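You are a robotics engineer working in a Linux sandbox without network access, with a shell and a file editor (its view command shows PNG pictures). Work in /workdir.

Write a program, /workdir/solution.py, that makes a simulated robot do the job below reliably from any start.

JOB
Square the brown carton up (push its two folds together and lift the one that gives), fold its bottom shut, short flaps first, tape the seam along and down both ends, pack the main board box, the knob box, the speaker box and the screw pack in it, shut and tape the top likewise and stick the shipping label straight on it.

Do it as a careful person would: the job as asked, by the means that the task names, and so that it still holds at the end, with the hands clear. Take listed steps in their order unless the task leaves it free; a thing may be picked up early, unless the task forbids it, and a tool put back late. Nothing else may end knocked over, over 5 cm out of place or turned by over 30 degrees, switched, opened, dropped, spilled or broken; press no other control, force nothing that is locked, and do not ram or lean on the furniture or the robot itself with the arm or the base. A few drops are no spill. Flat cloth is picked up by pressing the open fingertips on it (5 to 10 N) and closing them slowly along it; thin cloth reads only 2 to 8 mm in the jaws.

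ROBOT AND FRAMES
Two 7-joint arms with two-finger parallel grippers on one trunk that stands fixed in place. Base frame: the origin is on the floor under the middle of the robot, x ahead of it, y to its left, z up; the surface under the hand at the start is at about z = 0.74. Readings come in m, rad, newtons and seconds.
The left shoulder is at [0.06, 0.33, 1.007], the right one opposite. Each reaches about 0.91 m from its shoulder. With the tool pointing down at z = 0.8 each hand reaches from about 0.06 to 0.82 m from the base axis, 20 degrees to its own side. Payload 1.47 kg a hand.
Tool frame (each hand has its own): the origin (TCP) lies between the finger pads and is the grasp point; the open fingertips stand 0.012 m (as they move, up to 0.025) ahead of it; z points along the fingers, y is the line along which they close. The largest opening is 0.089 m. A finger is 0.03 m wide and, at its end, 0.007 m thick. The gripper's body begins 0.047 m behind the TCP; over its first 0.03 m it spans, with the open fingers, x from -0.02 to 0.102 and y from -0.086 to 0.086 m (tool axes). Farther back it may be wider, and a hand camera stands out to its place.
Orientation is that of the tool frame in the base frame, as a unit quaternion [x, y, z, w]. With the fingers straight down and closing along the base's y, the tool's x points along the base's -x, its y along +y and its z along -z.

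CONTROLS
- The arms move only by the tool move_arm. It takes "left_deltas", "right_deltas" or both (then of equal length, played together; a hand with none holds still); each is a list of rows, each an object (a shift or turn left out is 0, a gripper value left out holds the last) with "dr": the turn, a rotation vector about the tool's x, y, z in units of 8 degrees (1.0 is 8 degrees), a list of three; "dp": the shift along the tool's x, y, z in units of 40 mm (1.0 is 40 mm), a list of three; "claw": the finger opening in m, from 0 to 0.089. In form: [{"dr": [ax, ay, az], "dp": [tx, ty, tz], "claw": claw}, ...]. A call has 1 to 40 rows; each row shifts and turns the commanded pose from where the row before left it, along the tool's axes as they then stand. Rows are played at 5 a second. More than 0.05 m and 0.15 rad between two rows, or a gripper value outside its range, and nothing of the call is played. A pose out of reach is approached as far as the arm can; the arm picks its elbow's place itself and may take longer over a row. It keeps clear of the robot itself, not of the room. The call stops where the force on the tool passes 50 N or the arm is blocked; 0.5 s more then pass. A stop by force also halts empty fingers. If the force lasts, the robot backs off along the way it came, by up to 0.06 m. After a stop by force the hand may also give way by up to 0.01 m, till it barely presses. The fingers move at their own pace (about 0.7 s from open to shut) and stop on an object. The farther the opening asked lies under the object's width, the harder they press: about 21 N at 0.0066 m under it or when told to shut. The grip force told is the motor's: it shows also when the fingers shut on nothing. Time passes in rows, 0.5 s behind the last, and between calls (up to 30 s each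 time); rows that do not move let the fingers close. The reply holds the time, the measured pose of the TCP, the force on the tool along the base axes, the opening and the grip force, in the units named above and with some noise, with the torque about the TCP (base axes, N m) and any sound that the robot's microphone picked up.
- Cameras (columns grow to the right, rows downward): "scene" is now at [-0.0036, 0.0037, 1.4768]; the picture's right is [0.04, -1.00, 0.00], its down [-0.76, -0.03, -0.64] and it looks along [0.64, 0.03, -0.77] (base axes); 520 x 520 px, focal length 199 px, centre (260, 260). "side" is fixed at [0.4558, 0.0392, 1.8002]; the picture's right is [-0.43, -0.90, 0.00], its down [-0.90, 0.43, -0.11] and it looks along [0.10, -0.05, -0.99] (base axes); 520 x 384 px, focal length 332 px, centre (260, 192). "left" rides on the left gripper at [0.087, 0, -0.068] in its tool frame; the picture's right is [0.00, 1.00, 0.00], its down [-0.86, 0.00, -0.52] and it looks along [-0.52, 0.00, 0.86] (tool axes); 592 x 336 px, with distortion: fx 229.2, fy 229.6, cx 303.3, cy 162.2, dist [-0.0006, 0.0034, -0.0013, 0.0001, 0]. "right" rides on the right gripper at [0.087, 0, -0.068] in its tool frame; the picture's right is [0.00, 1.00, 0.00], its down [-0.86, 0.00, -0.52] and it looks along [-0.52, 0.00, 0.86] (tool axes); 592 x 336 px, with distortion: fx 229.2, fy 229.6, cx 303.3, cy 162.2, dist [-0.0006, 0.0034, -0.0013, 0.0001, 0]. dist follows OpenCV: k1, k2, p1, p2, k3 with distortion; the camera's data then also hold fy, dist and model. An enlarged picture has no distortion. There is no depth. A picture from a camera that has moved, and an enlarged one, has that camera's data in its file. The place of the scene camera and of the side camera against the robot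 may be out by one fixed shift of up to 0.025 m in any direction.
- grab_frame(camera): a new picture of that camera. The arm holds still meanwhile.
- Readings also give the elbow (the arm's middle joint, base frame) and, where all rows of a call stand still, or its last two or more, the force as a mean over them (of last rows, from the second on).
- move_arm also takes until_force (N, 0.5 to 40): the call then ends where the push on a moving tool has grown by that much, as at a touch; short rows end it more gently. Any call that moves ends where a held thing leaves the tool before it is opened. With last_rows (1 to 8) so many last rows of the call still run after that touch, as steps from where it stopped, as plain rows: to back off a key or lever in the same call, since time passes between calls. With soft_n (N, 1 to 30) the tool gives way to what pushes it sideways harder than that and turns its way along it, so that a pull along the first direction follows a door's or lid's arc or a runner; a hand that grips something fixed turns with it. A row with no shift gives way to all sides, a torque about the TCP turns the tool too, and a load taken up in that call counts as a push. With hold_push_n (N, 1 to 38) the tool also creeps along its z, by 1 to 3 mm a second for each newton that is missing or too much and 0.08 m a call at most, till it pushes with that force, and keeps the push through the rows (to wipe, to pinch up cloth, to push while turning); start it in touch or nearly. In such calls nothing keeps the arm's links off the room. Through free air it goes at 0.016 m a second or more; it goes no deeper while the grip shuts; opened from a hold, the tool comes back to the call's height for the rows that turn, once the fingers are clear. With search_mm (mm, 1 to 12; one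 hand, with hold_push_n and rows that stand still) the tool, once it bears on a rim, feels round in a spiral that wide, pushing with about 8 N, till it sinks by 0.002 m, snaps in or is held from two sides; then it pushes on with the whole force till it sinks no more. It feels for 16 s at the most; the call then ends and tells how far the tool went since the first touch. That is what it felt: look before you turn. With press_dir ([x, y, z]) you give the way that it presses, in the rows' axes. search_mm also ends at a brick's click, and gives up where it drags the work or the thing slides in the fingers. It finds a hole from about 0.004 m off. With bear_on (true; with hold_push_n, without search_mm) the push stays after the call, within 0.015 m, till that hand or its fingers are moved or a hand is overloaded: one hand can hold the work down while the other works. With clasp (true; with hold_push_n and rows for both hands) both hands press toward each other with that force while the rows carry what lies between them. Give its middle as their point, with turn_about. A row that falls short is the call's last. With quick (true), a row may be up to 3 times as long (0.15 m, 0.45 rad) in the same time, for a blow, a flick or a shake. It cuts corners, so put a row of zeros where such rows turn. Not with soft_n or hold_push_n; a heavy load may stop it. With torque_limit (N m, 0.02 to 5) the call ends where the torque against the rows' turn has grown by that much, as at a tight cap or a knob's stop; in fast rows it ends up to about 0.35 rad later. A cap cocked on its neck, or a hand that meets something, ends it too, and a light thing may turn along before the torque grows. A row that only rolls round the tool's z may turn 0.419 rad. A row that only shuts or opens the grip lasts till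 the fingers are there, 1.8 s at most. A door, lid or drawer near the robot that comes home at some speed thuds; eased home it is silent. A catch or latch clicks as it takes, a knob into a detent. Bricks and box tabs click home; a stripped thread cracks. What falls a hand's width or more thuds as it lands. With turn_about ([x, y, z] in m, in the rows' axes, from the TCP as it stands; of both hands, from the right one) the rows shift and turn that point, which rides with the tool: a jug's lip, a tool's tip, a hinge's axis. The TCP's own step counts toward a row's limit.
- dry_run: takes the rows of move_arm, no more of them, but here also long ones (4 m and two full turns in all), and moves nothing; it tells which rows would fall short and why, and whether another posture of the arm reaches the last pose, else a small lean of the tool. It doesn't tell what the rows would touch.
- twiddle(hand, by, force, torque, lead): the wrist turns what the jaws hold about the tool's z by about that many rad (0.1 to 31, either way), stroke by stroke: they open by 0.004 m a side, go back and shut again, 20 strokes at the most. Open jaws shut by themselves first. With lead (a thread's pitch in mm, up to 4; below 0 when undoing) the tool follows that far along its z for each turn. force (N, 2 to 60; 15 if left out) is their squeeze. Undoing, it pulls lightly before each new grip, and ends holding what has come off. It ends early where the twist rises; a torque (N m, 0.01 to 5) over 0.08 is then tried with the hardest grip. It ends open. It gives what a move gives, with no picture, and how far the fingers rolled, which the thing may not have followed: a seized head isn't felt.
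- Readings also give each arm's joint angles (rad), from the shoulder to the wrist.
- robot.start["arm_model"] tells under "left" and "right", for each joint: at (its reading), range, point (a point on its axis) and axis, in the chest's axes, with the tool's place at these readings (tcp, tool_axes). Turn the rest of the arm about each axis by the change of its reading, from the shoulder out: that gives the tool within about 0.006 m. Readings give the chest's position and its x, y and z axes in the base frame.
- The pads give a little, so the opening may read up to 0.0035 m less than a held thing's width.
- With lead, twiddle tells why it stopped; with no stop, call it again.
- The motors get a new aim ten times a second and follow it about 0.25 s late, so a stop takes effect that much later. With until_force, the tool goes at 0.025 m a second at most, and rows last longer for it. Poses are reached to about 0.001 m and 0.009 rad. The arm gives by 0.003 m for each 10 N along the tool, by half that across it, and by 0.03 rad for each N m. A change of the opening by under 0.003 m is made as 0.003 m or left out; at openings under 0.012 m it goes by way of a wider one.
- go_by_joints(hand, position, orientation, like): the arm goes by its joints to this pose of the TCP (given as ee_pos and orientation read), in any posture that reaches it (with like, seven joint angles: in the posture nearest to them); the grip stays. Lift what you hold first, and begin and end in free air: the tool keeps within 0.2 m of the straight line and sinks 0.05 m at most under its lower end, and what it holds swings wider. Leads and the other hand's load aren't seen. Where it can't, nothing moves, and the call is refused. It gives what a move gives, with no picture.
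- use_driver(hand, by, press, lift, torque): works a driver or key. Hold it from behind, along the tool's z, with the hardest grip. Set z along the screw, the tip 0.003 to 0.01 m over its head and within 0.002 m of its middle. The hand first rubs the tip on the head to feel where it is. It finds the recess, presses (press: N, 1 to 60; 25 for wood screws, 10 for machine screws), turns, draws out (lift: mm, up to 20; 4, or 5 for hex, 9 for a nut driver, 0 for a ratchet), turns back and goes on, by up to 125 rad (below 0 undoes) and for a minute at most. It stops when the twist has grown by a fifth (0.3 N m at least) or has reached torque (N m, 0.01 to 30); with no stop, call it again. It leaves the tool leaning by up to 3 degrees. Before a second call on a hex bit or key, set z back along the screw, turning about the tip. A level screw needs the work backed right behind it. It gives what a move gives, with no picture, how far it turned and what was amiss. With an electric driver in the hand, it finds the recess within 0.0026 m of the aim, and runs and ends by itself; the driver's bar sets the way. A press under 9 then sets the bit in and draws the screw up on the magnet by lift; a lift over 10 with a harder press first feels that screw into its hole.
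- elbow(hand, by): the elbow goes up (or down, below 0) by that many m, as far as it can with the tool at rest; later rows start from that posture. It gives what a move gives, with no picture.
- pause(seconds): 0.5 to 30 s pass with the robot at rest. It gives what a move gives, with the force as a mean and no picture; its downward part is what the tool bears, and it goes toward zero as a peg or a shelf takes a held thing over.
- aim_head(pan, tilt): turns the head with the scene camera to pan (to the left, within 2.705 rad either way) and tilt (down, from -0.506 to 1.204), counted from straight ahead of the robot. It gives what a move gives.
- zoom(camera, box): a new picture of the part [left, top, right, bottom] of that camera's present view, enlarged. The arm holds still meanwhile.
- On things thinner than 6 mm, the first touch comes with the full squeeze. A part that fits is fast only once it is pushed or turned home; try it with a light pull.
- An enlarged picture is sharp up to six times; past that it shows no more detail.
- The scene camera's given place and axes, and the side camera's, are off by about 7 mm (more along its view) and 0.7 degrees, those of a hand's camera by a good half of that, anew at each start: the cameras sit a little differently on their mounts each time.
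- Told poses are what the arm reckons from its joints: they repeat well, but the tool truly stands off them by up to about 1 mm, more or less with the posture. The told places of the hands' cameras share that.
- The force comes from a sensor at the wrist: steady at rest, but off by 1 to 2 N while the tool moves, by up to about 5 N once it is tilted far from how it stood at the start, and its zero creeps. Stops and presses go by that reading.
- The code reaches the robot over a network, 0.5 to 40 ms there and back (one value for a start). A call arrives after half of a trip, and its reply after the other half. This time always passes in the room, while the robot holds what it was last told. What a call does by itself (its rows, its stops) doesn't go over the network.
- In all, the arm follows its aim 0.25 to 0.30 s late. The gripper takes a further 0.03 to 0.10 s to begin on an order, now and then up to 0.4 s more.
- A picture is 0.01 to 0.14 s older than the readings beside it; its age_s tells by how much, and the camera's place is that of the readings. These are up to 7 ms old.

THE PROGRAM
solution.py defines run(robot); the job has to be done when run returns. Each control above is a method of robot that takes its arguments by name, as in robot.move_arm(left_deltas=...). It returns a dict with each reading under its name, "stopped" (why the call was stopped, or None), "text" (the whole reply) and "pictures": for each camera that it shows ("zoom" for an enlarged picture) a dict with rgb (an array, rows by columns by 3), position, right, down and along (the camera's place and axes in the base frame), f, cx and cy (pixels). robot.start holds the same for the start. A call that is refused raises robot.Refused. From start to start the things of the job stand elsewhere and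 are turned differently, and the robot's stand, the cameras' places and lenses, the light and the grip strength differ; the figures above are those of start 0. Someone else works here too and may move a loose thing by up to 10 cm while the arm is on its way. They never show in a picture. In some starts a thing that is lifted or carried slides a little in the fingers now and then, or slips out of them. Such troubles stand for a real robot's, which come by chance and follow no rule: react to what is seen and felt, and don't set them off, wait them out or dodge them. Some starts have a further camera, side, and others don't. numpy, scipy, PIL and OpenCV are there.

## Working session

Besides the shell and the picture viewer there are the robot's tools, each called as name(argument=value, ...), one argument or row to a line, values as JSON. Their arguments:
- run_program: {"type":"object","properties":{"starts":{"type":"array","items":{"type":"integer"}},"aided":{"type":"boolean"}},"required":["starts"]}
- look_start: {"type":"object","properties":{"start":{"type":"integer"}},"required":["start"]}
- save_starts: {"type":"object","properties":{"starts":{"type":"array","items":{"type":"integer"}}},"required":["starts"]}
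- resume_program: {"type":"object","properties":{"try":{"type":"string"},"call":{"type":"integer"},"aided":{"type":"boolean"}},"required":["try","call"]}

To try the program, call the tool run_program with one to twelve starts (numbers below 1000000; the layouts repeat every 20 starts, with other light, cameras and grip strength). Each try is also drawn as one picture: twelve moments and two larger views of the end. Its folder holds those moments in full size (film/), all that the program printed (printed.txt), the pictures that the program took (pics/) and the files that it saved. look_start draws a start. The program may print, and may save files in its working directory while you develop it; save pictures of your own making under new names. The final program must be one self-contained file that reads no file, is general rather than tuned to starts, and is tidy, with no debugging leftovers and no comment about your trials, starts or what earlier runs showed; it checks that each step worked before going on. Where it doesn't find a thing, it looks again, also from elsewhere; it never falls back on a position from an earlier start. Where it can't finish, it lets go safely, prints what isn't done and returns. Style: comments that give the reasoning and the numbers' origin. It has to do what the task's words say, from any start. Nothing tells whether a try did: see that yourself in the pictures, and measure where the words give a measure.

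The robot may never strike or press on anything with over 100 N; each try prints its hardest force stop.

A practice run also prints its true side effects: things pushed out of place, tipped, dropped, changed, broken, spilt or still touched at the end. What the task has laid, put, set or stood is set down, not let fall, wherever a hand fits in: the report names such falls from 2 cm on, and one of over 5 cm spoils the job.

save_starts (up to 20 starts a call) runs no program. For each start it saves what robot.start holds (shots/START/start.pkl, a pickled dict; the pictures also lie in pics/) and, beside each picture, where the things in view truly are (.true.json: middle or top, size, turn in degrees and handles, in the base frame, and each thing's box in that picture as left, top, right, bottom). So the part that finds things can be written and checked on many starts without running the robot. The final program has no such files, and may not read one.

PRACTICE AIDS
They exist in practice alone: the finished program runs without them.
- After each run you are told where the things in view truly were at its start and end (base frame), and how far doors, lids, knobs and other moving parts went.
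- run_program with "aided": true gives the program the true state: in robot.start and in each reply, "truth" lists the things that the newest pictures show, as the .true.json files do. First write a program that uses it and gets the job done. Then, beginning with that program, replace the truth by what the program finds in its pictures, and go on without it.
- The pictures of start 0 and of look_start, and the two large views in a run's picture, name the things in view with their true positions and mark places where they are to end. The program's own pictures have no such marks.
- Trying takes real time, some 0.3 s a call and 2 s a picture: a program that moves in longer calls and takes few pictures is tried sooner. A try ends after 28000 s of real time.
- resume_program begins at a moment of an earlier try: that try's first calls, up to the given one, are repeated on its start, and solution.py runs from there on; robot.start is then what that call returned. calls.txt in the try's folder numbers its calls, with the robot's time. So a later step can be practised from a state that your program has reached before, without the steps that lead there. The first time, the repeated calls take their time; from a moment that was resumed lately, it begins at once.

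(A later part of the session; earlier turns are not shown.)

```bash
cd /workdir/src; cat p3.py p4.py
```

```text
# ---------------------------------------------------------------- things

# A colour is log(R/B), 2 log(G/sqrt(RB)) and a little of log brightness, each less the table's.
# Shade, exposure and a camera's colour cast drop out of the first two.
BROWN, ORANGE, BLUE = vec(0.74, 0.06, 0), vec(1.35, 0.26, 0), vec(-0.6, -0.03, 0)
WHITE, PINK, GREEN, YELLOW = vec(0.24, -0.05, 0), vec(0.47, -0.61, 0), vec(-0.08, 0.92, 0), vec(1.7, 1.04, 0)
PAPER, DARK = vec(0.19, -0.02, 0.05), vec(0.1, -0.05, -0.13)

# How far a fit may go from its first guess: shifts along x, y and z, turns about them, and leans of y and z toward x.
ON_TABLE = vec(0.05, 0.05, 0, 0, 0, 0.5, 0, 0)
IN_HAND = vec(0.01, 0.003, 0.01, 0.01, 0.1, 0.02, 0, 0)
FLOATING, SKEWED, LEANING = (ON_TABLE + np.eye(8)[i] * spread for i, spread in ((2, 0.05), (6, 0.03), (7, 0.5)))


def box(x, y, z):
    """The corners of a box; a single number stands for plus and minus that."""
    return block(*[(-v, v) if np.isscalar(v) else v for v in (x, y, z)])


def drum(x, y, radius, z):
    return np.array([vec(x, y, level) + radius * heading(a) for a in range(0, 360, 15) for level in z])


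class Shape(NamedTuple):
    """What a thing looks like, in its own frame, whose origin is on the table."""
    colour: np.ndarray
    parts: tuple            # convex parts whose common outline is looked for
    period: float = 180     # it looks the same when turned by this
    vague: tuple = ()       # parts of uncertain place that may hide some of that outline
    bulk: tuple = ()        # parts of other colours, which only count as obstacles
    ground: np.ndarray = vec(0, 0, 0)    # the colour that it is seen against
    give: np.ndarray = ON_TABLE
    slope: float = 0
    rest: Pose = Pose(0 * X, np.eye(3))    # for a thing that has tumbled, where its usual frame is

    @property
    def size(self):
        return np.ptp(np.vstack(self.parts), axis=0)

    @property
    def corners(self):
        return np.vstack(self.parts + self.bulk)

    def solids(self, spot):
        upright = [part - self.slope * part[:, 2:] * X for part in self.parts + self.vague + self.bulk]
        return [Solid(Spot(*spot.pose.carries((low + high) / 2)[:2], spot.yaw), (*(high - low)[:2], high[2]), self.slope)
                for low, high in ((part.min(0), part.max(0)) for part in upright)]


# Sizes are measured on the things. An item's long side is its x.
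ITEMS = {'main board box': Shape(PINK, (box(0.0525, 0.026, (0, 0.026)),)),
         'knob box': Shape(WHITE, (box(0.039, 0.021, (0, 0.028)),)),
         'speaker box': Shape(GREEN, (box(0.023, 0.023, (0, 0.03)),), 90),
         'screw pack': Shape(YELLOW, (drum(0, 0, 0.023, (0, 0.033)),), 15)}


def on_its_side(shape):
    _, width, height = shape.size
    return Shape(shape.colour, (shape.parts[0][:, (0, 2, 1)] + (0, -height / 2, width / 2),))


# The tape gun lies on its side. Its x runs from the handle to the roller, along the handle's middle.
GUN = Shape(BLUE, (box((-0.15, -0.025), 0.0102, (0.0145, 0.0435)), drum(0.037, 0.027, 0.0357, (0.0545,))), 360,
            bulk=(drum(0.037, 0.027, 0.0535, (0, 0.057)), box((0.03, 0.154), (-0.048, 0.005), (0, 0.058))))
ROLL, ROLLER = vec(0.037, 0.027, 0.029), vec(0.1415, -0.036, 0.029)    # their middles; the roller is 0.012 in radius

# Plate up, it rests tilted onto its handle's end, and the plate hides the front of the handle and most of the hub.
FLIP = Pose(vec(-0.002, 0, 0.056), rot(Y, -4) @ rot(X, 180))
HUB = drum(0.037, 0.027, 0.0357, (0.003,))
FLIPPED = Shape(BLUE, (FLIP.carries(box((-0.15, -0.04), 0.0102, (0.0145, 0.0435))), FLIP.carries(HUB[HUB[:, 1] > 0.04])), 360,
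                vague=(FLIP.carries(box((-0.037, 0.08), (-0.015, 0.041), (0,))),), bulk=tuple(map(FLIP.carries, GUN.bulk)),
                rest=FLIP)


def on_edge(roll, pitch, height):
    """The gun with its roll upright, and the roll's middle so high over the origin."""
    rest = placing(ROLL, Z * height, rot(Y, pitch) @ rot(X, roll))
    return Shape(BLUE, (rest.carries(GUN.parts[0]),), 360, bulk=tuple(map(rest.carries, GUN.bulk)), rest=rest)


# The ways in which a thing may lie after a fall. On edge, the gun rests on any two of its roll, roller and handle.
FALLEN = {'gun': (GUN, FLIPPED, on_edge(-90, 49, 0.0535), on_edge(-90, -22, 0.0535), on_edge(90, -7, 0.0615)),
          **{name: (shape, on_its_side(shape)) for name, shape in ITEMS.items()}}

# The label lies on the feeder and stands out over its front; x points from its front to its back.
LABEL = Shape(PAPER, (box(0.057, 0.046, (0.075,)),), 360, bulk=(box((-0.033, 0.085), 0.06, (0, 0.075)),), ground=DARK)

# The leaflet leans back from its lower edge. Only its lower part is seen against the table.
SLOPE = 0.51
LEAFLET = Shape(WHITE, (np.vstack([box((SLOPE * z,), 0.21, (z,)) for z in (0, 0.118)]),), 360,
                vague=(np.vstack([box((SLOPE * z,), 0.21, (z,)) for z in (0.108, 0.265)]),
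                       box((0.01, 0.193), 0.21, (0, 0.003))),
                bulk=(np.vstack([box((SLOPE * z, SLOPE * z + 0.1), 0.21, (z,)) for z in (0, 0.265)]),), slope=SLOPE)

# The carton's x runs along its long walls. LONG and WIDE are half its outside, WALL is its height.
LONG, WIDE, WALL, FLAP = 0.119, 0.0935, 0.096, 0.092
END = WALL / 2 + FLAP
# The rim's height over the table: standing on the top flaps, and on the shut bottom. FLOOR is the floor's inside.
UPENDED, UPRIGHT, FLOOR = 0.187, 0.098, 0.008

# Flat, its origin is the middle of the long wall that lies on the table, and the fold at -x is a little raised.
FLAT = Shape(BROWN, (box(0.113, END, (0, 0.003)), box((-0.293, -0.067), END, (0.0105, 0.0135)),
                     np.vstack([box((0.113,), END - 0.004, (0.0065,)), box((-0.063,), END - 0.004, (0.0135,))]),
                     np.vstack([box((-0.117,), END - 0.004, (0,)), box((-0.293,), END - 0.004, (0.007,))]),
                     np.vstack([box((0.115,), WALL / 2, (0, 0.0065)), box((-0.295,), WALL / 2, (0.007, 0.0135))])), 360)
TUBE = Shape(BROWN, (box(LONG - 0.004, END, (0, 2 * WIDE)), box(LONG, END - 0.008, (0.004, 2 * WIDE - 0.004))),
             give=LEANING)


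STUCK_LABEL = Shape(PAPER, (box(0.057, 0.046, (UPRIGHT + 0.002,)),), ground=BROWN)


def standing(rim, shut=False):
    """The carton with its rim so high over the table."""
    flaps = () if shut else (box(LONG + 0.004, WIDE + 0.004, (rim + 0.004, rim + FLAP)),)
    walls = (box(LONG - 0.004, WIDE, (0.001, rim + 0.003 * shut)), box(LONG, WIDE - 0.004, (0.008, rim - 0.002)))
    return Shape(BROWN, walls, vague=flaps, give=SKEWED)


# ---------------------------------------------------------------- seeing

def moved(pose, by):
    lean = np.array([[1, by[6], math.sin(by[7])], [0, 1, 0], [0, 0, math.cos(by[7])]]) if len(by) > 6 else np.eye(3)
    return Pose(pose.carries(by[:3]), pose.R @ Rotation.from_rotvec(by[3:6]).as_matrix() @ lean)


def spot_of(pose):
    return Spot(*pose.p[:2], math.degrees(math.atan2(pose.R[1, 0], pose.R[0, 0])))


def sample(image, uv):
    return cv2.remap(image, np.float32(uv - 0.5), None, cv2.INTER_LINEAR, borderMode=cv2.BORDER_REPLICATE)


class Edges(NamedTuple):
    """Points on a thing's outline, and where the picture shows its edge beside each."""
    local: np.ndarray
    normals: np.ndarray
    seen: np.ndarray
    sharp: np.ndarray

    def misfit(self, view, pose):
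        return ((view.project(pose.carries(self.local)) - self.seen) * self.normals).sum(1)


class View:
    """A picture without distortion. The camera's axes are right, down and along."""

    def __init__(self, picture):
        self.told = self.camera = Pose(vec(*picture['position']),
                                       np.column_stack([picture[k] for k in ('right', 'down', 'along')]))
        self.f, self.centre = picture['f'], vec(picture['cx'], picture['cy'])
        self.size = vec(*picture['rgb'].shape[1::-1])
        r, g, b = np.log(cv2.GaussianBlur(np.float32(picture['rgb']), (0, 0), 0.7) + 4).transpose(2, 0, 1)
        self.colours = np.dstack([r - b, 2 * g - r - b, 0.05 * (r + g + b)])

    def project(self, points):
        local = (points - self.camera.p) @ self.camera.R
        return self.centre + self.f * local[..., :2] / np.maximum(local[..., 2:], 0.01)

    def onto(self, uv, z):
        """Where the rays through these pixels meet the level z."""
        rays = np.hstack([(uv - self.centre) / self.f, np.ones((len(uv), 1))]) @ self.camera.R.T
        return self.camera.p + rays * (z - self.camera.p[2]) / rays[:, 2:]

    def shows(self, uv):
        return ((uv > 4) & (uv < self.size - 4)).all(-1)

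    def scale(self, point):
        """Pixels to a metre, at this point."""
        return self.f / np.linalg.norm(point - self.camera.p)

    def likeness(self, colour, ground=vec(0, 0, 0)):
        apart = np.linalg.norm((self.colours - colour)[..., :2], axis=2)
        return np.float32(np.clip(1.15 - apart / np.linalg.norm(colour - ground), 0, 1))

    def depth(self, shape, point):
        """How far each pixel's colour lies along the way from the ground's to the thing's, with print closed over."""
        way, width = shape.colour - shape.ground, 2 * int(0.003 * self.scale(point)) + 1
        depth = np.float32(np.clip((self.colours - shape.ground) @ way / (way @ way), -0.1, 1.15))
        return cv2.morphologyEx(depth, cv2.MORPH_CLOSE, np.ones((width, width)))

    def outline(self, shape, pose):
        """Points every few pixels along the visible outline, in the thing's frame, with their outward normals."""
        hulls = []
        for part in shape.parts + shape.vague:
            uv = self.project(pose.carries(part))
            order = cv2.convexHull(np.float32(uv), returnPoints=False)[:, 0]
            sides = np.roll(uv[order], -1, 0) - uv[order]
            lengths = np.linalg.norm(sides, axis=1)
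            hulls.append((part[order], uv[order], sides[:, ::-1] * (1, -1) / lengths[:, None], lengths))
        local, normals = [], []
        for corners, _, outward, lengths in hulls[:len(shape.parts)]:
            for a, b, normal, count in zip(corners, np.roll(corners, -1, 0), outward, np.minimum(lengths // 5 + 1, 60)):
                local += [a + (b - a) * (k + 0.5) / count for k in range(int(count))]
                normals += [normal] * int(count)
        local, normals = np.array(local), np.array(normals)
        beside = self.project(pose.carries(local)) + 0.5 * normals
        free = self.shows(beside)
        for _, corners, outward, _ in hulls:
            free &= ((beside[:, None] - corners) * outward).sum(2).max(1) > 0
        return local[free], normals[free]

    def edges(self, shape, pose, reach, depth):
        """Looks across the outline, by reach either way, for the step from the thing's colour to the ground's."""
        local, normals = self.outline(shape, pose)
        if len(local) < 10:
            return None
        uv, span = self.project(pose.carries(local)), max(reach * self.scale(pose.p), 3)
        across = np.arange(-span - 3, span + 3, 0.25)
        profiles = sample(depth, uv[:, None] + across[:, None] * normals[:, None])
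        slope = np.arange(-12, 13) * np.exp(-(np.arange(-12, 13) / 7) ** 2)
        steps = cv2.filter2D(profiles, -1, -2 * slope[None] / abs(slope).sum())
        best = (steps * (1 - 0.5 * abs(across) / span) * (abs(across) <= span)).argmax(1)
        return Edges(local, normals, uv + across[best, None] * normals, steps[np.arange(len(best)), best] > 0.2)

    def fit(self, shape, guess):
        """Moves the outline onto the picture's edges. Returns the pose and the share of the outline borne out."""
        depth, give, by = self.depth(shape, guess.p), shape.give, np.zeros(8)
        for reach in np.geomspace(min(shape.size[:2].min() / 3, 0.04), 0.003, 5):
            edges = self.edges(shape, moved(guess, by * give), reach, depth)
            if edges is None:
                return guess, 0
            slack = max(reach * self.scale(guess.p) / 4, 0.7)
            by = least_squares(lambda t: np.append(edges.misfit(self, moved(guess, t * give)) * edges.sharp / slack, t),
                               by, loss='cauchy', max_nfev=12).x
        pose = moved(guess, by * give)
        near = abs(edges.misfit(self, pose)) < max(0.0025 * self.scale(pose.p), 1.5)
        inside = sample(self.likeness(shape.colour, shape.ground), (edges.seen - 2 * edges.normals)[None])[0]
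        return pose, np.mean(near & edges.sharp & (inside > 0.35))

    def search(self, shape, around, radius, yaws, allowed=lambda spot: True):
        """The best fit within radius of around. Fits start where a stencil of the outline best matches the colour."""
        cell, level = shape.size[:2].min() / 12, TABLE + np.vstack(shape.parts)[:, 2].mean()
        rim = int(np.linalg.norm(np.vstack(shape.parts), axis=1).max() / cell) + 4
        steps = np.arange(-int(radius / cell) - rim, int(radius / cell) + rim + 1) * cell
        grid = np.dstack([*np.meshgrid(around[0] + steps, around[1] + steps), np.full((len(steps),) * 2, level)])
        uv = self.project(grid)
        alike = self.likeness(shape.colour, shape.ground) * self.depth(shape, Spot(*around).pose.p).clip(0, 1)
        plan = sample(alike, uv) * self.shows(uv)
        matches = []
        for yaw in yaws:
            stencil = np.zeros((2 * rim + 1,) * 2, np.float32)
            for part in shape.parts + shape.vague:
                shadow = self.onto(self.project(Spot(*around[:2], yaw).pose.carries(part)), level)[:, :2] - vec(*around[:2])
                cv2.fillConvexPoly(stencil, cv2.convexHull(np.int32(np.round(shadow / cell + rim))), 1)
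            border = cv2.dilate(stencil, np.ones((5, 5))) - stencil
            matches.append(cv2.matchTemplate(np.float32(plan), stencil / stencil.sum() - border / border.sum(), cv2.TM_CCORR))
        matches, guesses = np.array(matches), [around]
        while len(guesses) < 7 and matches.max() > 0.06:
            turn, row, column = np.unravel_index(matches.argmax(), matches.shape)
            matches[:, max(row - 5, 0):row + 6, max(column - 5, 0):column + 6] = 0
            guesses.append(Spot(*grid[row + rim, column + rim, :2], yaws[turn]))
        fits = [self.fit(shape, guess.pose) for guess in guesses[::-1]]
        return max([fit for fit in fits if allowed(spot_of(fit[0]))], key=lambda fit: fit[1], default=(None, 0))

    def table_colour(self):
        """The table fills a good third of the work area, and but for the gun's handle nothing there is bluer."""
        uv = self.project(block(np.arange(0.45, 0.7, 0.01), np.arange(-0.6, 0.35, 0.01), (TABLE,)))
        colours = sample(self.colours, uv[None, self.shows(uv)])[0]
        ranked = colours[colours[:, 0].argsort()]
        return np.median(ranked[len(ranked) // 10:len(ranked) // 3], 0)


def calibrate(views, guess):
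    """Finds how each camera sits on its mount from (camera, view) pairs of the flat carton.

    A hand camera's errors change sides when the hand is turned round, so the views together fix the carton's
    place; the carton in turn fixes the scene camera. The spreads are those stated for the cameras."""
    cameras = ('scene',) + HANDS
    spread = np.concatenate([[0.02] * 3, [0.01] * 3] + [[0.003] * 3, [0.005] * 3] * 2 + [ON_TABLE])

    def place(t):
        mounts = dict(zip(cameras, (t * spread)[:18].reshape(3, 6)))
        for camera, view in views:
            view.camera = moved(view.told, mounts[camera])
        return mounts, moved(guess, (t * spread)[18:])

    # Each view is first fitted alone, so that its edges are the right ones whatever its camera's error.
    sights = []
    for _, view in views:
        pose = view.fit(FLAT._replace(give=vec(0.01, 0.01, 0.02, 0.02, 0.02, 0.02, 0, 0)), view.fit(FLAT, guess)[0])[0]
        sights.append((view, view.edges(FLAT, pose, 0.003, view.depth(FLAT, pose.p))))
    if any(edges is None for _, edges in sights):
        return None, None, 1

    def misfits(t):
        pose = place(t)[1]
        return np.concatenate([edges.misfit(view, pose)[edges.sharp] / view.scale(pose.p) for view, edges in sights])

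    t = np.zeros(len(spread))
    for slack in (0.01, 0.002):
        t = least_squares(lambda t: np.append(misfits(t) / slack, t), t, loss='soft_l1').x
    return (*place(t), np.median(abs(misfits(t))))

class Scene:
    """Takes the pictures, and keeps where the things were last seen."""

    def __init__(self, bot):
        self.bot, self.shapes, self.spots = bot, {}, {}
        self.whole = {hand: View(bot.last['pictures'][hand]) for hand in HANDS}
        self.rides = {hand: bot.pose(hand).inverse().then(self.whole[hand].told) for hand in HANDS}
        self.mounts = {camera: np.zeros(6) for camera in ('scene',) + HANDS}
        self.tints = {}      # the table's colour in each camera
        self.table = None    # the table's outline
        self.fallen = set()

    def note(self, name, shape, spot):
        self.shapes[name], self.spots[name], self.bot.solids[name] = shape, spot, shape.solids(spot)
        return spot

    def view(self, camera, points):
        """An enlarged picture of these points."""
        whole = self.whole[camera]
        if camera in HANDS:
            self.bot.call('pause', seconds=0.5)    # a picture is older than the readings, so the hand has to rest
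            whole.camera = self.bot.pose(camera).then(self.rides[camera])
        uv = whole.project(points)
        half = whole.size / 2 * np.clip((np.ptp(uv, axis=0) / whole.size).max(), 1 / 6, 0.98)
        middle = np.clip((uv.min(0) + uv.max(0)) / 2, half, whole.size - half)
        corners = np.append(middle - half, middle + half).clip(0, np.tile(whole.size, 2))
        view = View(self.bot.call('zoom', camera=camera, box=corners.tolist())['pictures']['zoom'])
        view.camera = moved(view.told, self.mounts[camera])
        if camera not in self.tints:
            self.tints[camera] = view.table_colour()
        view.colours -= self.tints[camera]
        return view

    def view_of(self, shape, around, radius, camera='scene'):
        return self.view(camera, np.vstack([Spot(*around).pose.carries(np.vstack(shape.parts)) + corner
                                            for corner in box(radius + 0.015, radius + 0.015, (0,))]))

    def margin(self, point):
        """How far inside the table's edge a point lies."""
        return cv2.pointPolygonTest(self.table, (float(point[0]), float(point[1])), True)

    def look(self, name, shape, around, radius, camera='scene', turn=180):
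        """Looks for a thing within radius and turn of around. Returns its pose, or None."""
        def allowed(spot):
            inside = name not in ('carton', 'leaflet') and clearance(spot.pose.p + Z * 0.02, self.bot.obstacles(name, *ITEMS)) < 0
            return self.margin(spot) > -0.02 and not inside and abs(wrapped(spot.yaw - around.yaw, shape.period)) < turn + 10

        def search(shape):
            most = min(turn, shape.period / 2)
            yaws = around.yaw + np.arange(-most, most + 1, 10)
            pose, share = view.search(shape, around, radius, yaws, allowed)
            if name in self.fallen and 0 < share < 0.8 and radius > 0.1:    # a tall thing looks different from there
                pose, share = view.search(shape, spot_of(pose), 0.1, yaws, allowed)
            return pose, share, shape

        view = self.view_of(shape, around, radius, camera)
        pose, share, shape = max(map(search, FALLEN[name] if name in self.fallen else [shape]), key=lambda fit: fit[1])
        if share < 0.6:
            return None
        if radius > 2 * shape.size.max():    # it was small in that picture
            return self.look(name, shape, spot_of(pose), 0.02, camera, 20)
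        spot = spot_of(pose)
        self.note(name, shape, spot._replace(yaw=around.yaw + wrapped(spot.yaw - around.yaw, shape.period)))
        return pose

    def overlook(self, hand, around, height=0.3):
        """Holds a hand's camera straight over a place, or as near to that as the arm reaches and the things allow."""
        arm, point = self.bot.arms[hand], vec(around[0], around[1], TABLE)
        for height in np.arange(height, 0.55, 0.02):
            eye = point + Z * height + arm.pull(point, 0.87 - height / 2)
            pose = Pose(eye, frame(point - eye, np.cross(point - arm.points[1], Z))).then(self.rides[hand].inverse())
            if gap(hand_outline(0.089), [pose], self.bot.obstacles()) > 0.03:
                break
        self.bot.reach(hand, pose)
        self.bot.grip(hand, 0.089)

    def locate(self, name, shape=None, around=None, radius=0.12, hands=HANDS, turn=180):
        """Finds a thing from the head; failing that with these hands out of the way, and then from above."""
        shape, around = shape or self.shapes[name], around or self.spots[name]
        pose = self.look(name, shape, around, radius, turn=turn)
        if pose is None and hands:
            self.bot.park(*hands)
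            pose = self.look(name, shape, around, radius + 0.1, turn=turn)
        if pose is not None and name in self.fallen:    # how it lies now is seen better from near by
            pose, around = None, self.spots[name]
        places = [(around.x, around.y), *block((0.45, 0.75), (0.25, -0.15, -0.55), (0,))]
        for place in places:
            hand = 'left' if place[1] > -0.1 else 'right'
            if pose is None and hand in set(hands) - set(self.bot.held) and math.dist(place[:2], around[:2]) < radius + 0.25:
                self.overlook(hand, place, 0.3 + shape.size[2] * 0.6)
                pose = self.look(name, shape, Spot(*place[:2], around.yaw), 0.25, hand, turn)
                self.bot.park(hand)
        expect(pose is not None, 'the %s is not to be seen' % name)
        self.fallen.discard(name)
        return pose

    def stands(self, name, distance=0.004, angle=2):
        """Whether a thing still stands where it was seen, though arms may hide half of it now."""
        shape, spot = self.shapes[name], self.spots[name]
        pose, share = self.view_of(shape, spot, 0.02).fit(shape, spot.pose)
        return share > 0.3 and spot_of(pose).matches(spot, distance, angle, shape.period)

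    def gun_has_slid(self):
        """Looks at the gun in the right hand. If its nose is off by more than the fit's error, notes how it lies now."""
        hold, hand, shape = self.bot.held['right'], self.bot.pose('right'), self.shapes['gun']._replace(give=IN_HAND)
        meant = hand.then(hold.grasp.inverse())
        view = self.view('right', meant.carries(np.vstack(shape.parts)))
        pose, share = view.fit(shape, meant)
        if share < 0.65:    # in the jaws it can only turn about their axis and slide across it
            guesses = [hand.then(Pose(Z * sunk, rot(Y, turn))).then(hold.grasp.inverse())
                       for turn in range(-45, 46, 9) for sunk in (0, 0.012, 0.024)]
            pose, share = max((view.fit(shape, guess) for guess in guesses), key=lambda fit: fit[1])
        print('in hand', moved_by(meant.inverse().then(pose)), share, np.linalg.norm(pose.carries(ROLLER) - meant.carries(ROLLER)))
        expect(share > 0.5, 'the gun does not lie in the fingers as it should')
        slid = np.linalg.norm(pose.carries(ROLLER) - meant.carries(ROLLER)) > 0.008
        if slid:
            self.bot.held['right'] = hold._replace(grasp=pose.inverse().then(hand))
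        return slid

    def survey(self):
        """Finds the table and all things on it, and calibrates the cameras."""
        bot = self.bot
        bot.call('aim_head', pan=0.0, tilt=0.95)
        bot.park(*HANDS)
        self.whole['scene'] = View(bot.call('grab_frame', camera='scene')['pictures']['scene'])
        self.trace_table()
        # The head's height is known only to some 3 cm. How far off the table the carton seems to lie corrects it.
        pose = self.look('carton', FLAT._replace(give=FLOATING), Spot(0.5, -0.12, 90), 0.25, turn=50)
        if pose is not None:
            self.mounts['scene'][:3] -= (pose.p[2] - TABLE) * self.whole['scene'].told.R[2]
        self.locate('leaflet', LEAFLET, Spot(0.8, -0.15, 0), 0.25, (), turn=30)
        self.locate('carton', FLAT, Spot(0.5, -0.12, 90), 0.25, turn=50)
        self.calibrate()
        self.trace_table()
        self.locate('leaflet', hands=(), turn=10)
        self.locate('label', LABEL, Spot(0.68, 0.12, 0), 0.25, turn=50)
        self.locate('gun', GUN, Spot(0.58, -0.55, 0), 0.22)
        for name, shape in ITEMS.items():
            self.locate(name, shape, Spot(0.56, 0.1, 0), 0.33)

    def trace_table(self):
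        """The table's outline is the hull of the large patches of its colour."""
        grid = block(np.arange(0.1, 1.2, 0.005), np.arange(-1, 0.7, 0.005), (TABLE,)).reshape(220, -1, 3)
        view = self.view('scene', box((0.25, 1), (-0.8, 0.5), (TABLE,)))
        uv = view.project(grid)
        alike = np.linalg.norm(cv2.blur(sample(view.colours, uv), (3, 3)) * (1, 1, 1.8), axis=2) < 0.1
        patches = cv2.morphologyEx(np.uint8(alike & view.shows(uv)), cv2.MORPH_OPEN, np.ones((5, 5)))
        _, labels, stats, _ = cv2.connectedComponentsWithStats(patches)
        large = (stats[labels, cv2.CC_STAT_AREA] > 1000) & (labels > 0)
        expect(large.any(), 'the table is not to be seen')
        self.table = cv2.convexHull(np.float32(grid[large, :2]))

    def calibrate(self):
        """Each hand looks at the flat carton from both sides."""
        self.locate('carton', turn=20)
        spot, views = self.spots['carton'], []
        for hand in HANDS:
            for lean, x, back, height in ((31, -1, 0.1, 0.24), (0, 1, 0.08, 0.27)):
                local = Pose(vec(-0.09 + SIDE[hand] * 0.05, back, height), leaning(Y, lean, x * Y))
                pose = spot.pose.then(local)
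                self.bot.reach(hand, pose.shifted(self.bot.arms[hand].pull(pose.p, 0.64)))
                views.append((hand, self.view_of(FLAT, spot, 0.03, hand)))
            self.bot.park(hand)
        expect(self.stands('carton'), 'the carton has been moved')
        views.append(('scene', self.view_of(FLAT, spot, 0.03)))
        mounts, pose, misfit = calibrate(views, spot.pose)
        expect(misfit < 0.0005, 'the cameras do not agree')
        self.mounts = mounts
        self.note('carton', FLAT, spot_of(pose))
```

```bash
cd /workdir/src; sed -n 1,470p p5.py
```

```text
# ---------------------------------------------------------------- hand poses at the carton

class Rim(NamedTuple):
    """A frame on the carton: m runs along the long walls, and h across them, to the right of m."""
    c: np.ndarray
    m: np.ndarray
    h: np.ndarray

    def at(self, m=0.0, h=0.0, z=0.0):
        return self.c + self.m * m + self.h * h + Z * z


def rim_of(spot, height):
    return Rim(vec(spot.x, spot.y, TABLE + height), heading(spot.yaw), heading(spot.yaw - 90))


def squeezing(rim, hand, angle, furthest=0):
    """Closed fingers on the flat carton's fold, when the end wall at the raised fold has come up by angle.

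    The carton jams at its dead centre unless the fingers bear on the walls that do not turn: the left hand, which is the
    stop, on the lower one, and the right hand, leaning inward, on the upper one. Up to 32 degrees they squeeze with
    about 13 N. Then the right hand slips under its end wall and goes round that wall's hinge, and the left hand leans out
    of the way of the other end wall. Both draw the carton to the right, over the place that it has left."""
    def by_angle(*values):
        return np.interp(angle, (32, 50, 88, 120), values)

    (c, s), slide = cs(angle), 0.073 * (1 - cs(max(angle, furthest))[0])
    if hand == 'left':
        m, z, lean = by_angle(0.107, 0.116, 0.116, 0.116), by_angle(0.0028, 0.006, 0.0105, 0.014), by_angle(12, 22, 38, 52)
    else:
        radius, lean = by_angle(0.171, 0.16, 0.16, 0.16), by_angle(-5, 35, 50, 50)
        m, z = -0.115 - radius * c, by_angle(-0.003, 0.002, 0.002, 0.002) + radius * s
    return placing((0, SIDE[hand] * 0.007, TIP), rim.at(m - slide, z=z), leaning(SIDE[hand] * rim.m, lean, rim.h))


def beside_fold(rim, hand):
    """Where a hand comes down before it squeezes, some 5 mm clear of the fold."""
    return squeezing(rim, hand, 2).shifted(rim.m * (0.016 if hand == 'left' else -0.019))


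def folding(hinge, out, angle, lean, radius=0.068):
    """Closed fingers on the outside of a flap that is folded in by angle."""
    c, s = cs(angle)
    along, normal, R = Z * c - out * s, out * c + Z * s, leaning(out, lean, out)
    nearest = (box(0.015, 0.007, (0,)) @ R.T @ normal).min()
    return placing((0, 0, TIP), hinge + along * radius + normal * (0.002 - nearest), R)


def side_pinch(rim, angle):
    """The long flap at +h, folded in by angle and held by its side edge, which leaves the space over the carton free."""
    c, s = cs(angle)
    along = Z * c - rim.h * s
    return Pose(rim.at(0.113, 0.091, -0.0015) + along * 0.068, frame(-rim.m * cs(65)[1] - along * cs(65)[0], -along))


def top_pinch(rim):
    """The upright long flap at -h, held from above."""
    return Pose(rim.at(h=-0.091, z=0.08), frame(-Z, -rim.m))


# The gun is held just behind its roll, where its weight twists the grip least.
GUN_GRASP, HANDLE = Pose(vec(-0.04, 0, 0.038), frame(-Z, X)), 0.021


def gun_grasp(shape):
    """The grasp for the gun as it lies, and its width there. Plate up, it is held behind the plate; on edge, by its roll."""
    if shape is GUN or shape is FLIPPED:
        return GUN_GRASP if shape is GUN else Pose(vec(-0.058, 0, 0.035), frame(-Z, X)), HANDLE
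    nose, roll, _ = shape.rest.R[2]    # the hand comes from above, as far as the handle and the nose allow
    up = unit(vec(0.6 * min(nose, 0), np.sign(roll), 0))
    return shape.rest.then(Pose(ROLL + 0.032 * up, frame(-up, X))), 0.055


def handle_pinches(shape):
    """Ways to hold the handle that will do for dragging, the straightest first."""
    for roll, tilt in sorted(block((0, 20, -20, 35, -35), (0, 25, -25, 45), (0,))[:, :2].tolist(), key=np.linalg.norm):
        for R in (rot(X, roll) @ leaning(-X, tilt, camera * X) for camera in (1, -1)):
            for x in (-0.065, -0.095, -0.125):
                pose = placing((0, 0, 0.01), shape.rest.carries((x, 0, 0.029)), R)
                yield pose.raised(max(0.003 - pose.carries(hand_outline(0.042))[:, 2].min(), 0))


def taping(rim, m, z, lean):
    """The gun with its roller's axis at m and z, and its handle leant from upright toward +m."""
    c, s = cs(lean)
    return placing(ROLLER, rim.at(m, z=z), np.column_stack([-Z * c - rim.m * s, Z * s - rim.m * c, -rim.h]))


def label_pinch(point, ahead, pitch):
    """Fingertips at point, one over and one under a label that runs on along ahead."""
    c, s = cs(pitch)
    return placing((0, 0, TIP), point, frame(ahead * c - Z * s, np.cross(ahead, Z)))


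BESIDE = 0.036    # the leaflet shows the label on top, to one side of the seam


def laying(rim):
    """The label droops, so it is lowered on an arc about the place for its far edge. Then the fingers draw out."""
    arc = [label_pinch(rim.at(-0.057 + 0.103 * cs(angle)[0], BESIDE, 0.0025 + 0.103 * cs(angle)[1]), -rim.m, pitch)
           for angle, pitch in ((36, 20), (28, 20), (20, 26), (13, 33), (8, 40))]
    return [arc[0].raised(0.04), *arc,
            arc[-1].shifted(rim.m * 0.036 + Z * 0.01), arc[-1].shifted(rim.m * 0.05 + rim.h * 0.15 + Z * 0.1)]


def rubbing(rim, m, h=BESIDE, z=0.028):
    return placing((0, 0, TIP), rim.at(m, h, z), leaning(unit(-rim.h - rim.m), 25, -rim.h))


def grasps(shape, tilts):
    """Ways to hold an item across its width, as the tool's poses in its frame. The fingers end 4 mm over the table."""
    alongs = (0, -0.012, 0.012) if shape.size[0] > 0.06 else (0,)
    for tilt in tilts:
        for turn in np.arange(0, 360, max(shape.period, 30)):
            for along in alongs:
                point = heading(turn) * along + Z * (0.015 + 0.012 * abs(cs(tilt)[1]))
                yield placing((0, 0, 0.012), point, leaning(heading(turn), tilt, heading(turn)))


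# The hand fits only into the middle of the carton, its camera along the seam. So each item goes in there, at this
# m and h, and the long ones are then pushed aside to the last h. That puts all four side by side on the floor.
SLOTS = {'main board box': (-0.051, -0.008, -0.058), 'knob box': (0.051, -0.008, -0.063),
         'speaker box': (-0.036, 0.011, None), 'screw pack': (0.036, 0.011, None)}
INSIDE, OVER = vec(LONG, WIDE) - 0.004, 0.197    # lifted by OVER from the floor, an item passes over the flaps


# ---------------------------------------------------------------- the job

class Job:
    """Every step looks first and checks last, and can be begun again after let_go."""

    def __init__(self, robot):
        self.bot = Bot(robot)
        self.scene = Scene(self.bot)
        self.height = UPENDED    # of the rim that is uppermost
        self.across = self.along = None       # the carton's two work spots
        self.gun_home = self.gun_rest = None  # where the gun was first taken, and where it waits meanwhile
        self.packed = set()

    def steps(self):
        closing = [('fold the short flaps of the %s in', self.fold_short_flaps),
                   ('fold one long flap of the %s in', self.fold_far_flap),
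                   ('turn the seam of the %s toward the robot', lambda: self.swing(self.along)),
                   ('fold the other long flap of the %s in', self.fold_last_flap),
                   ('tape the %s', self.tape)]
        return [('find the things', self.look_round),
                ('make room', self.make_room),
                ('square the carton up', self.square_up),
                ('stand it on its head', self.tip_up),
                *[(what % 'bottom', step) for what, step in closing],
                ('put the tape gun down', lambda: self.put_gun(self.gun_rest or self.gun_home)),
                ('turn the carton over', self.turn_over),
                *[('pack the ' + name, lambda name=name: self.pack(name)) for name in SLOTS],
                *[(what % 'top', step) for what, step in closing],
                ('put the tape gun back', lambda: self.put_gun(self.gun_home)),
                ('peel the label off', self.peel_label),
                ('lay the label on', self.lay_label),
                ('rub the label down', self.rub_label)]

    def look_round(self):
        """The work spots lie where both arms work well, far enough from the table's edge to carry the carton, and
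        far enough from the label feeder for the left hand to come down between them."""
        self.scene.survey()
        edge = next(x for x in np.arange(0.1, 0.6, 0.005) if self.scene.margin((x, -0.15)) > 0)
        feeder = self.scene.spots['label'].pose.carries(LABEL.corners)
        x = max(0.5, edge + 0.11)
        self.across = Spot(max(0.47, edge + 0.075), -0.135, 90)
        self.along = Spot(x, max(min([-0.165, *feeder[feeder[:, 0] < x + 0.12, 1] - 0.275]), -0.2), 180)

    # ------------------------------------------------------------ taking and setting down

    def is_easy(self, hand, *paths):
        return all(self.bot.plan(hand, path)[1].min() < 2 for path in paths)

    def room(self, name, at, width):
        """How near the hand comes to other things when it goes down on this one."""
        return gap(hand_outline(width + 0.014), [at.backed(0.13), at], self.bot.obstacles(name))

    def take(self, hand, name, grasp, width, way=()):
        """Grips a thing on the table and lifts it, after a last look with the hand's camera."""
        bot, scene = self.bot, self.scene
        shape, spot = scene.shapes[name], scene.spots[name]
        bot.reach(hand, spot.pose.then(grasp).backed(0.13), spot.pose.then(grasp), *way)
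        bot.grip(hand, 0.089)
        bot.move(**{hand: spot.pose.then(grasp).backed(0.05)}, step=0.025)
        expect(scene.look(name, shape, spot, 0.02, hand, 10), 'the %s is not where it was' % name)
        if shape.period < 30:
            scene.note(name, shape, scene.spots[name]._replace(yaw=spot.yaw))
        expect(scene.spots[name].matches(spot, 0.012, 10), 'the %s has been moved' % name)
        self.lift(hand, name, grasp, width, width + 0.014)

    def lift(self, hand, name, grasp, width, opening):
        bot, scene = self.bot, self.scene
        at = scene.spots[name].pose.then(grasp)
        bot.sync(hand)
        bot.move(**{hand: at.backed(0.045)}, claw=opening, rest=3)
        bot.touch(hand, at, 6)
        expect(np.linalg.norm(bot.pose(hand).p - at.p) < 0.004, 'the fingers met something at the ' + name)
        expect(abs(bot.grip(hand, 0) - width) < 0.005, 'the fingers missed the ' + name)
        bot.held[hand] = Hold(name, grasp, width, scene.shapes[name].corners)
        del bot.solids[name]
        if name == 'gun':
            self.gun_home = self.gun_home or scene.spots[name]
        swerve = max([0 * X] + [0.02 * heading(a) for a in range(0, 360, 45)],    # from under the label's overhang
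                     key=lambda by: min(gap(bot.outline(hand), [at.raised(0.04).shifted(by)], bot.solids['label']), 0.008))
        bot.move(**{hand: [at.raised(0.01), at.raised(0.035).shifted(swerve), at.raised(0.1).shifted(swerve)]}, step=0.015)

    def set_down(self, hand, spot, floor=0.0, over=0.1, slowly=0.025, stack=0.03):
        """Lowers what the hand holds till it stands, no higher than stack over the floor, lets go and backs off."""
        bot, scene = self.bot, self.scene
        name, grasp, width, _ = bot.held[hand]
        at = spot.pose.raised(floor).then(grasp)
        bot.reach(hand, at.raised(over), at)
        bot.move(**{hand: at.raised(slowly)}, step=0.02, rest=1)
        bot.touch(hand, at.raised(-0.012), 8)    # enough to right a thing that has turned in the jaws
        if bot.pose(hand).p[2] - at.p[2] > stack:
            bot.move(**{hand: at.raised(over)}, step=0.02)
            raise Stuck('the %s came down on something' % name)
        del bot.held[hand]
        scene.note(name, scene.shapes[name], spot)
        bot.grip(hand, width + 0.01)
        bot.sync(hand)
        bot.leave(**{hand: Z * 0.032 if floor else -over * at.R[:, 2]})

    def gun_lies(self, spot):
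        self.scene.locate('gun')
        return self.scene.shapes['gun'] is GUN and self.scene.spots['gun'].matches(spot, 0.025, 15)

    def put_gun(self, spot):
        if 'right' in self.bot.held or not self.gun_lies(spot):
            self.move_gun(spot)

    def move_gun(self, goal):
        """Lays the gun down at goal, plate down, however it lies now."""
        bot, scene = self.bot, self.scene
        for _ in range(4):
            if 'right' in bot.held:
                break
            shape, spot = scene.shapes['gun'], scene.spots['gun']
            grasp, width = gun_grasp(shape)
            if self.gun_lack(spot) > 0.012:
                self.drag_gun()
            elif width > HANDLE:
                self.lay_gun_flat(goal)
            else:
                self.take('right', 'gun', grasp, width, [goal.pose.then(grasp).raised(0.1)])
        expect('right' in bot.held, 'the gun cannot be taken')
        scene.gun_has_slid()
        self.set_down('right', goal)
        if scene.shapes['gun'] is FLIPPED:
            self.turn_gun_over()
            self.set_down('right', goal)
        bot.park('right')
        expect(self.gun_lies(goal), 'the gun does not lie where it should')

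    def gun_lack(self, spot):
        """How much room and reach the right hand would lack to take the gun from this spot with ease."""
        grasp, width = gun_grasp(self.scene.shapes['gun'])
        at = spot.pose.then(grasp)
        return max(0.012 - self.room('gun', at, width), 0) + np.linalg.norm(self.bot.arms['right'].pull(at.backed(0.4).p, 0.685))

    def refind_gun(self, spot):
        self.scene.note('gun', self.scene.shapes['gun'], spot)
        self.scene.fallen.add('gun')
        self.bot.park('right')
        self.scene.locate('gun')

    def lay_gun_flat(self, near):
        """Lifts a gun that stands on edge, and lets it go well past its balance, so that it sinks onto its plate."""
        bot, scene = self.bot, self.scene
        rest, (grasp, width) = scene.shapes['gun'].rest, gun_grasp(scene.shapes['gun'])
        R = rot(X, math.copysign(42, rest.R[2, 1]))
        tilted = Pose(-Z * (GUN.corners @ R.T)[:, 2].min(), R)
        at, laid = scene.spots['gun'].pose.then(grasp), tilted.then(rest.inverse()).then(grasp)
        spots = (Spot(near.x, near.y - dy, near.yaw + turn) for dy in (0, 0.05, 0.1) for turn in (0, -45, 45, -90, 90))
        spot = next((s for s in spots if scene.margin(s) > 0.08 and gap(GUN.corners, [s.pose], bot.obstacles('gun')) > 0.02
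                     and self.room('gun', s.pose.then(laid), width) > 0.015 and self.is_easy('right', [s.pose.then(laid)])), None)
        expect(spot, 'there is no room to lay the gun down')
        bot.reach('right', at.backed(0.13), at, at.raised(0.1), spot.pose.then(laid).raised(0.1), spot.pose.then(laid))
        self.lift('right', 'gun', grasp, width, 0.089)
        bot.held['right'], scene.shapes['gun'] = Hold('gun', laid, width, tilted.carries(GUN.corners)), GUN
        scene.fallen.add('gun')
        self.set_down('right', spot)
        self.refind_gun(spot)

    def drag_gun(self):
        """Pinches the handle from wherever the hand fits, and slides the gun to a better place."""
        bot, scene = self.bot, self.scene
        shape, spot, others = scene.shapes['gun'], scene.spots['gun'], bot.obstacles('gun')
        corners, hand = shape.corners, hand_outline(0.042)
        least = min(gap(corners, [spot.pose], others) - 0.002, 0.01)
        ends = [Spot(*(spot.pose.p + heading(a) * far)[:2], spot.yaw + turn)
                for far in (0.04, 0.08, 0.12, 0.18) for turn in (0, 30, -30) for a in range(0, 360, 30)]
        ends = [end for end in ends if scene.margin(end) > 0.08 and gap(corners, [spot.pose, end.pose], others) > least]
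        pinches = [pinch for pinch in handle_pinches(shape) if gap(hand, [spot.pose.then(pinch)], bot.solids['gun'][1:]) > 0]
        for end in sorted(ends, key=self.gun_lack)[:10]:
            for at, to in ((spot.pose.then(pinch), end.pose.then(pinch)) for pinch in pinches):
                way = [at.backed(0.1), at, to, to.backed(0.1)]
                if gap(hand, way, others) > 0.005 and self.is_easy('right', way):
                    print('drag', np.round(spot, 3), np.round(end, 3), self.gun_lack(end), spot.pose.inverse().then(at))
                    bot.reach('right', *way)
                    bot.move(right=at.backed(0.05), claw=0.042, rest=3)
                    bot.touch('right', at, 6)
                    bot.grip('right', 0)
                    bot.move(right=to, step=0.01, turn=0.06)
                    bot.grip('right', 0.042)
                    bot.sync('right')
                    bot.move(right=way[-1], step=0.02)
                    return self.refind_gun(end)
        raise Stuck('the gun cannot be got at')

    def turn_gun_over(self):
        """The right hand holds the gun up, nose down. The left one takes the handle's end and rolls it half a turn,
        and the right one takes it back. This is done to the left of the carton, where the left arm reaches so high."""
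        bot, scene = self.bot, self.scene
        grasp, left = gun_grasp(FLIPPED)[0], heading(75)
        hanging = [placing((-0.04, 0, 0.029), vec(self.across.x, 0.17, 1.11), frame(rot(Z, -turn) @ left, -Z))
                   for turn in (0, 90, 180)]
        ends = [gun.then(Pose(vec(-0.135, 0, 0.029), frame(X, Z))) for gun in hanging]
        before, after = hanging[0].then(FLIP.inverse()).then(grasp), hanging[-1].then(GUN_GRASP)
        beside = after.shifted(Z * 0.15 - Y * 0.5)
        way = [beside.then(Pose(0 * X, rot(Y, -45))), beside, after.raised(0.15)]
        self.take('right', 'gun', grasp, HANDLE, way + [before])
        bot.reach('right', *way, before)
        bot.move(right=way + [before])
        scene.gun_has_slid()
        bot.move(right=hanging[0].then(FLIP.inverse()).then(bot.held['right'].grasp), step=0.01)
        bot.reach('left', ends[0].shifted(left * 0.08), *ends)
        bot.grip('left', 0.06)
        bot.move(left=ends[0], step=0.01, rest=2)
        expect(abs(bot.grip('left', 0) - HANDLE) < 0.005, 'the left hand missed the gun')
        hold = bot.held.pop('right')
        bot.held['left'] = hold._replace(grasp=FLIP.then(hanging[0].inverse()).then(ends[0]))
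        bot.grip('right', 0.06)
        bot.move(right=after.backed(0.09), step=0.02)
        bot.move(left=ends[1:])
        bot.move(right=after, step=0.01, rest=2)
        expect(abs(bot.grip('right', 0) - HANDLE) < 0.005, 'the right hand missed the gun')
        del bot.held['left']
        bot.held['right'], scene.shapes['gun'] = Hold('gun', GUN_GRASP, HANDLE, GUN.corners), GUN
        bot.grip('left', 0.06)
        bot.leave(left=left * 0.1)
        bot.park('left')
        bot.move(right=way[::-1])
        scene.gun_has_slid()

    def let_go(self, keep=()):
        """Puts back what the hands hold, and takes them out of the way."""
        bot, scene = self.bot, self.scene
        bot.sync(*HANDS)
        for hand in HANDS * 2:
            try:
                if hand not in bot.held and rows_between(bot.pose(hand), PARK[hand], 0.01, 0.05) > 1:
                    bot.grip(hand, min(bot.opening(hand) + 0.008, 0.089))
                    bot.leave(**{hand: -0.03 * bot.pose(hand).R[:, 2]})
                above = bot.pose(hand).raised(np.clip(TABLE + 0.3 - bot.pose(hand).p[2], 0, 0.22))
                with suppress(Stuck):    # as far as the arm reaches
                    bot.move(**{hand: above}, step=0.03)
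                bot.sync(hand)
                if hand in bot.held and bot.held[hand].name not in keep:
                    scene.fallen.add(bot.held[hand].name)
                    self.set_down(hand, scene.spots[bot.held[hand].name], slowly=0.09, stack=0.09)
                bot.park(hand)
            except (Stuck, bot.robot.Refused) as trouble:
                print('The %s hand could not get clear: %s' % (hand, trouble))
                bot.sync(hand)
        while bot.lost:
            name, pose = bot.lost.popitem()
            scene.note(name, scene.shapes[name], spot_of(pose))
            scene.fallen.add(name)

    # ------------------------------------------------------------ making room

    def squeeze_room(self, hand, u, solids):
        """How near a hand comes to the solids when it squares the carton, working u off the fold's middle."""
        rim = rim_of(self.scene.spots['carton'], 0)
        rim = rim._replace(c=rim.at(h=u))
        first = beside_fold(rim, hand)
        return gap(hand_outline(0), [first.raised(0.1), first] + [squeezing(rim, hand, a) for a in range(10, 121, 10)], solids)

    def squeeze_place(self):
        solids = self.bot.obstacles('carton')
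        return max((0, -0.015, 0.015, -0.03, 0.03),
                   key=lambda u: min([0.012] + [self.squeeze_room(hand, u, solids) for hand in HANDS]))

    def hinders(self, shape, spot):
        """Whether a thing at this spot would be in the way of squaring the carton or of the work on it."""
        zone = Solid(Spot(self.along.x + 0.04, self.along.y, 0), (0.46, 0.36, 0.1))
        if zone.distance(spot.pose.carries(shape.corners)).min() < 0:
            return True
        flat = self.scene.shapes['carton'] is FLAT
        return flat and min(self.squeeze_room(hand, self.squeeze_place(), shape.solids(spot)) for hand in HANDS) < 0.006

    def make_room(self):
        scene = self.scene
        scene.locate('carton', turn=45)
        for name in ITEMS:
            scene.locate(name)
            if self.hinders(scene.shapes[name], scene.spots[name]):
                self.move_aside(name)
        scene.locate('gun')
        spot = self.gun_home or scene.spots['gun']
        if self.hinders(scene.shapes['gun'], scene.spots['gun']):
            aside = [spot._replace(y=spot.y - dy) for dy in np.arange(0.03, 0.16, 0.01)]
            self.gun_rest = next((s for s in aside if not self.hinders(GUN, s._replace(y=s.y + 0.01))), aside[-1])
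            self.move_gun(self.gun_rest)

    def move_aside(self, name):
        """Sets an item on a free spot that the left hand reaches with ease."""
        shape, spot = self.scene.shapes[name], self.scene.spots[name]
        width = shape.size[1]
        others, corners = self.bot.obstacles(name), np.vstack(shape.parts)
        places = sorted(block(np.arange(0.3, 0.7, 0.02), np.arange(0.08, 0.42, 0.02), (0,)),
                        key=lambda p: math.dist(p[:2], (0.5, 0.2)))
        free = [s for p in places for s in (Spot(*p[:2], yaw) for yaw in (0, 90, 180, 270))
                if self.scene.margin(s) > shape.size[0] / 2 + 0.015 and gap(corners, [s.pose], others) > 0.03]
        free = [s for s in free[:60] if not self.hinders(shape, s)]
        rooms = [(self.room(name, spot.pose.then(g), width), g) for g in grasps(shape, (0, 15, -15, 28, -28, 40, -40))]
        for room, grasp in sorted(rooms, key=lambda pair: -min(pair[0], 0.004)):
            at = spot.pose.then(grasp)
            for hand in HANDS if room > -0.003 else ():
                if self.is_easy(hand, [at.backed(0.13), at]):
                    for target in free[:12]:
                        to = target.pose.then(grasp)
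                        if self.room(name, to, width) > 0.01 and self.is_easy(hand, [to.raised(0.1), to]):
                            self.take(hand, name, grasp, width)
                            self.set_down(hand, target)
                            self.bot.park(hand)
                            return
        raise Stuck('the %s cannot be taken' % name)

    # ------------------------------------------------------------ moving the carton

    def approach(self, **paths):
        """Brings the hands to the starts of their paths, and makes sure that the carton has not been moved meanwhile."""
        spot = self.scene.spots['carton']
        for hand, path in paths.items():
            self.bot.reach(hand, *path)
        if not self.scene.stands('carton'):
            self.bot.park(*paths)
            self.scene.locate('carton', turn=45)
            expect(self.scene.spots['carton'].matches(spot, 0.004, 2), 'the carton has been moved')
            for hand, path in paths.items():
                self.bot.reach(hand, *path)

    def see_carton(self, shut=False, hands=HANDS):
        self.scene.locate('carton', standing(self.height, shut), hands=hands, turn=45)
        return rim_of(self.scene.spots['carton'], self.height)

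    def square_up(self):
        if self.scene.shapes['carton'] is FLAT:
            self.make_room()
            self.push_folds()
        expect(abs(self.lean_of_tube()) < 8, 'the carton does not stay square')

    def lean_of_tube(self, around=None):
        tube = self.scene.locate('carton', TUBE, around, 0.05, (), 20)
        return math.degrees(math.asin(tube.R[:, 2] @ tube.R[:, 0]))

    def push_folds(self):
        """Pushes the folds together and lifts the one that gives.

        Card springs back by half at first and less the longer it is held, so the walls are held at 135 degrees
        till they stay square."""
        bot, spot, sunk = self.bot, self.scene.spots['carton'], {}
        middle = rim_of(spot, 0)
        rim = middle._replace(c=middle.at(h=self.squeeze_place()))

        def way(*angles):
```

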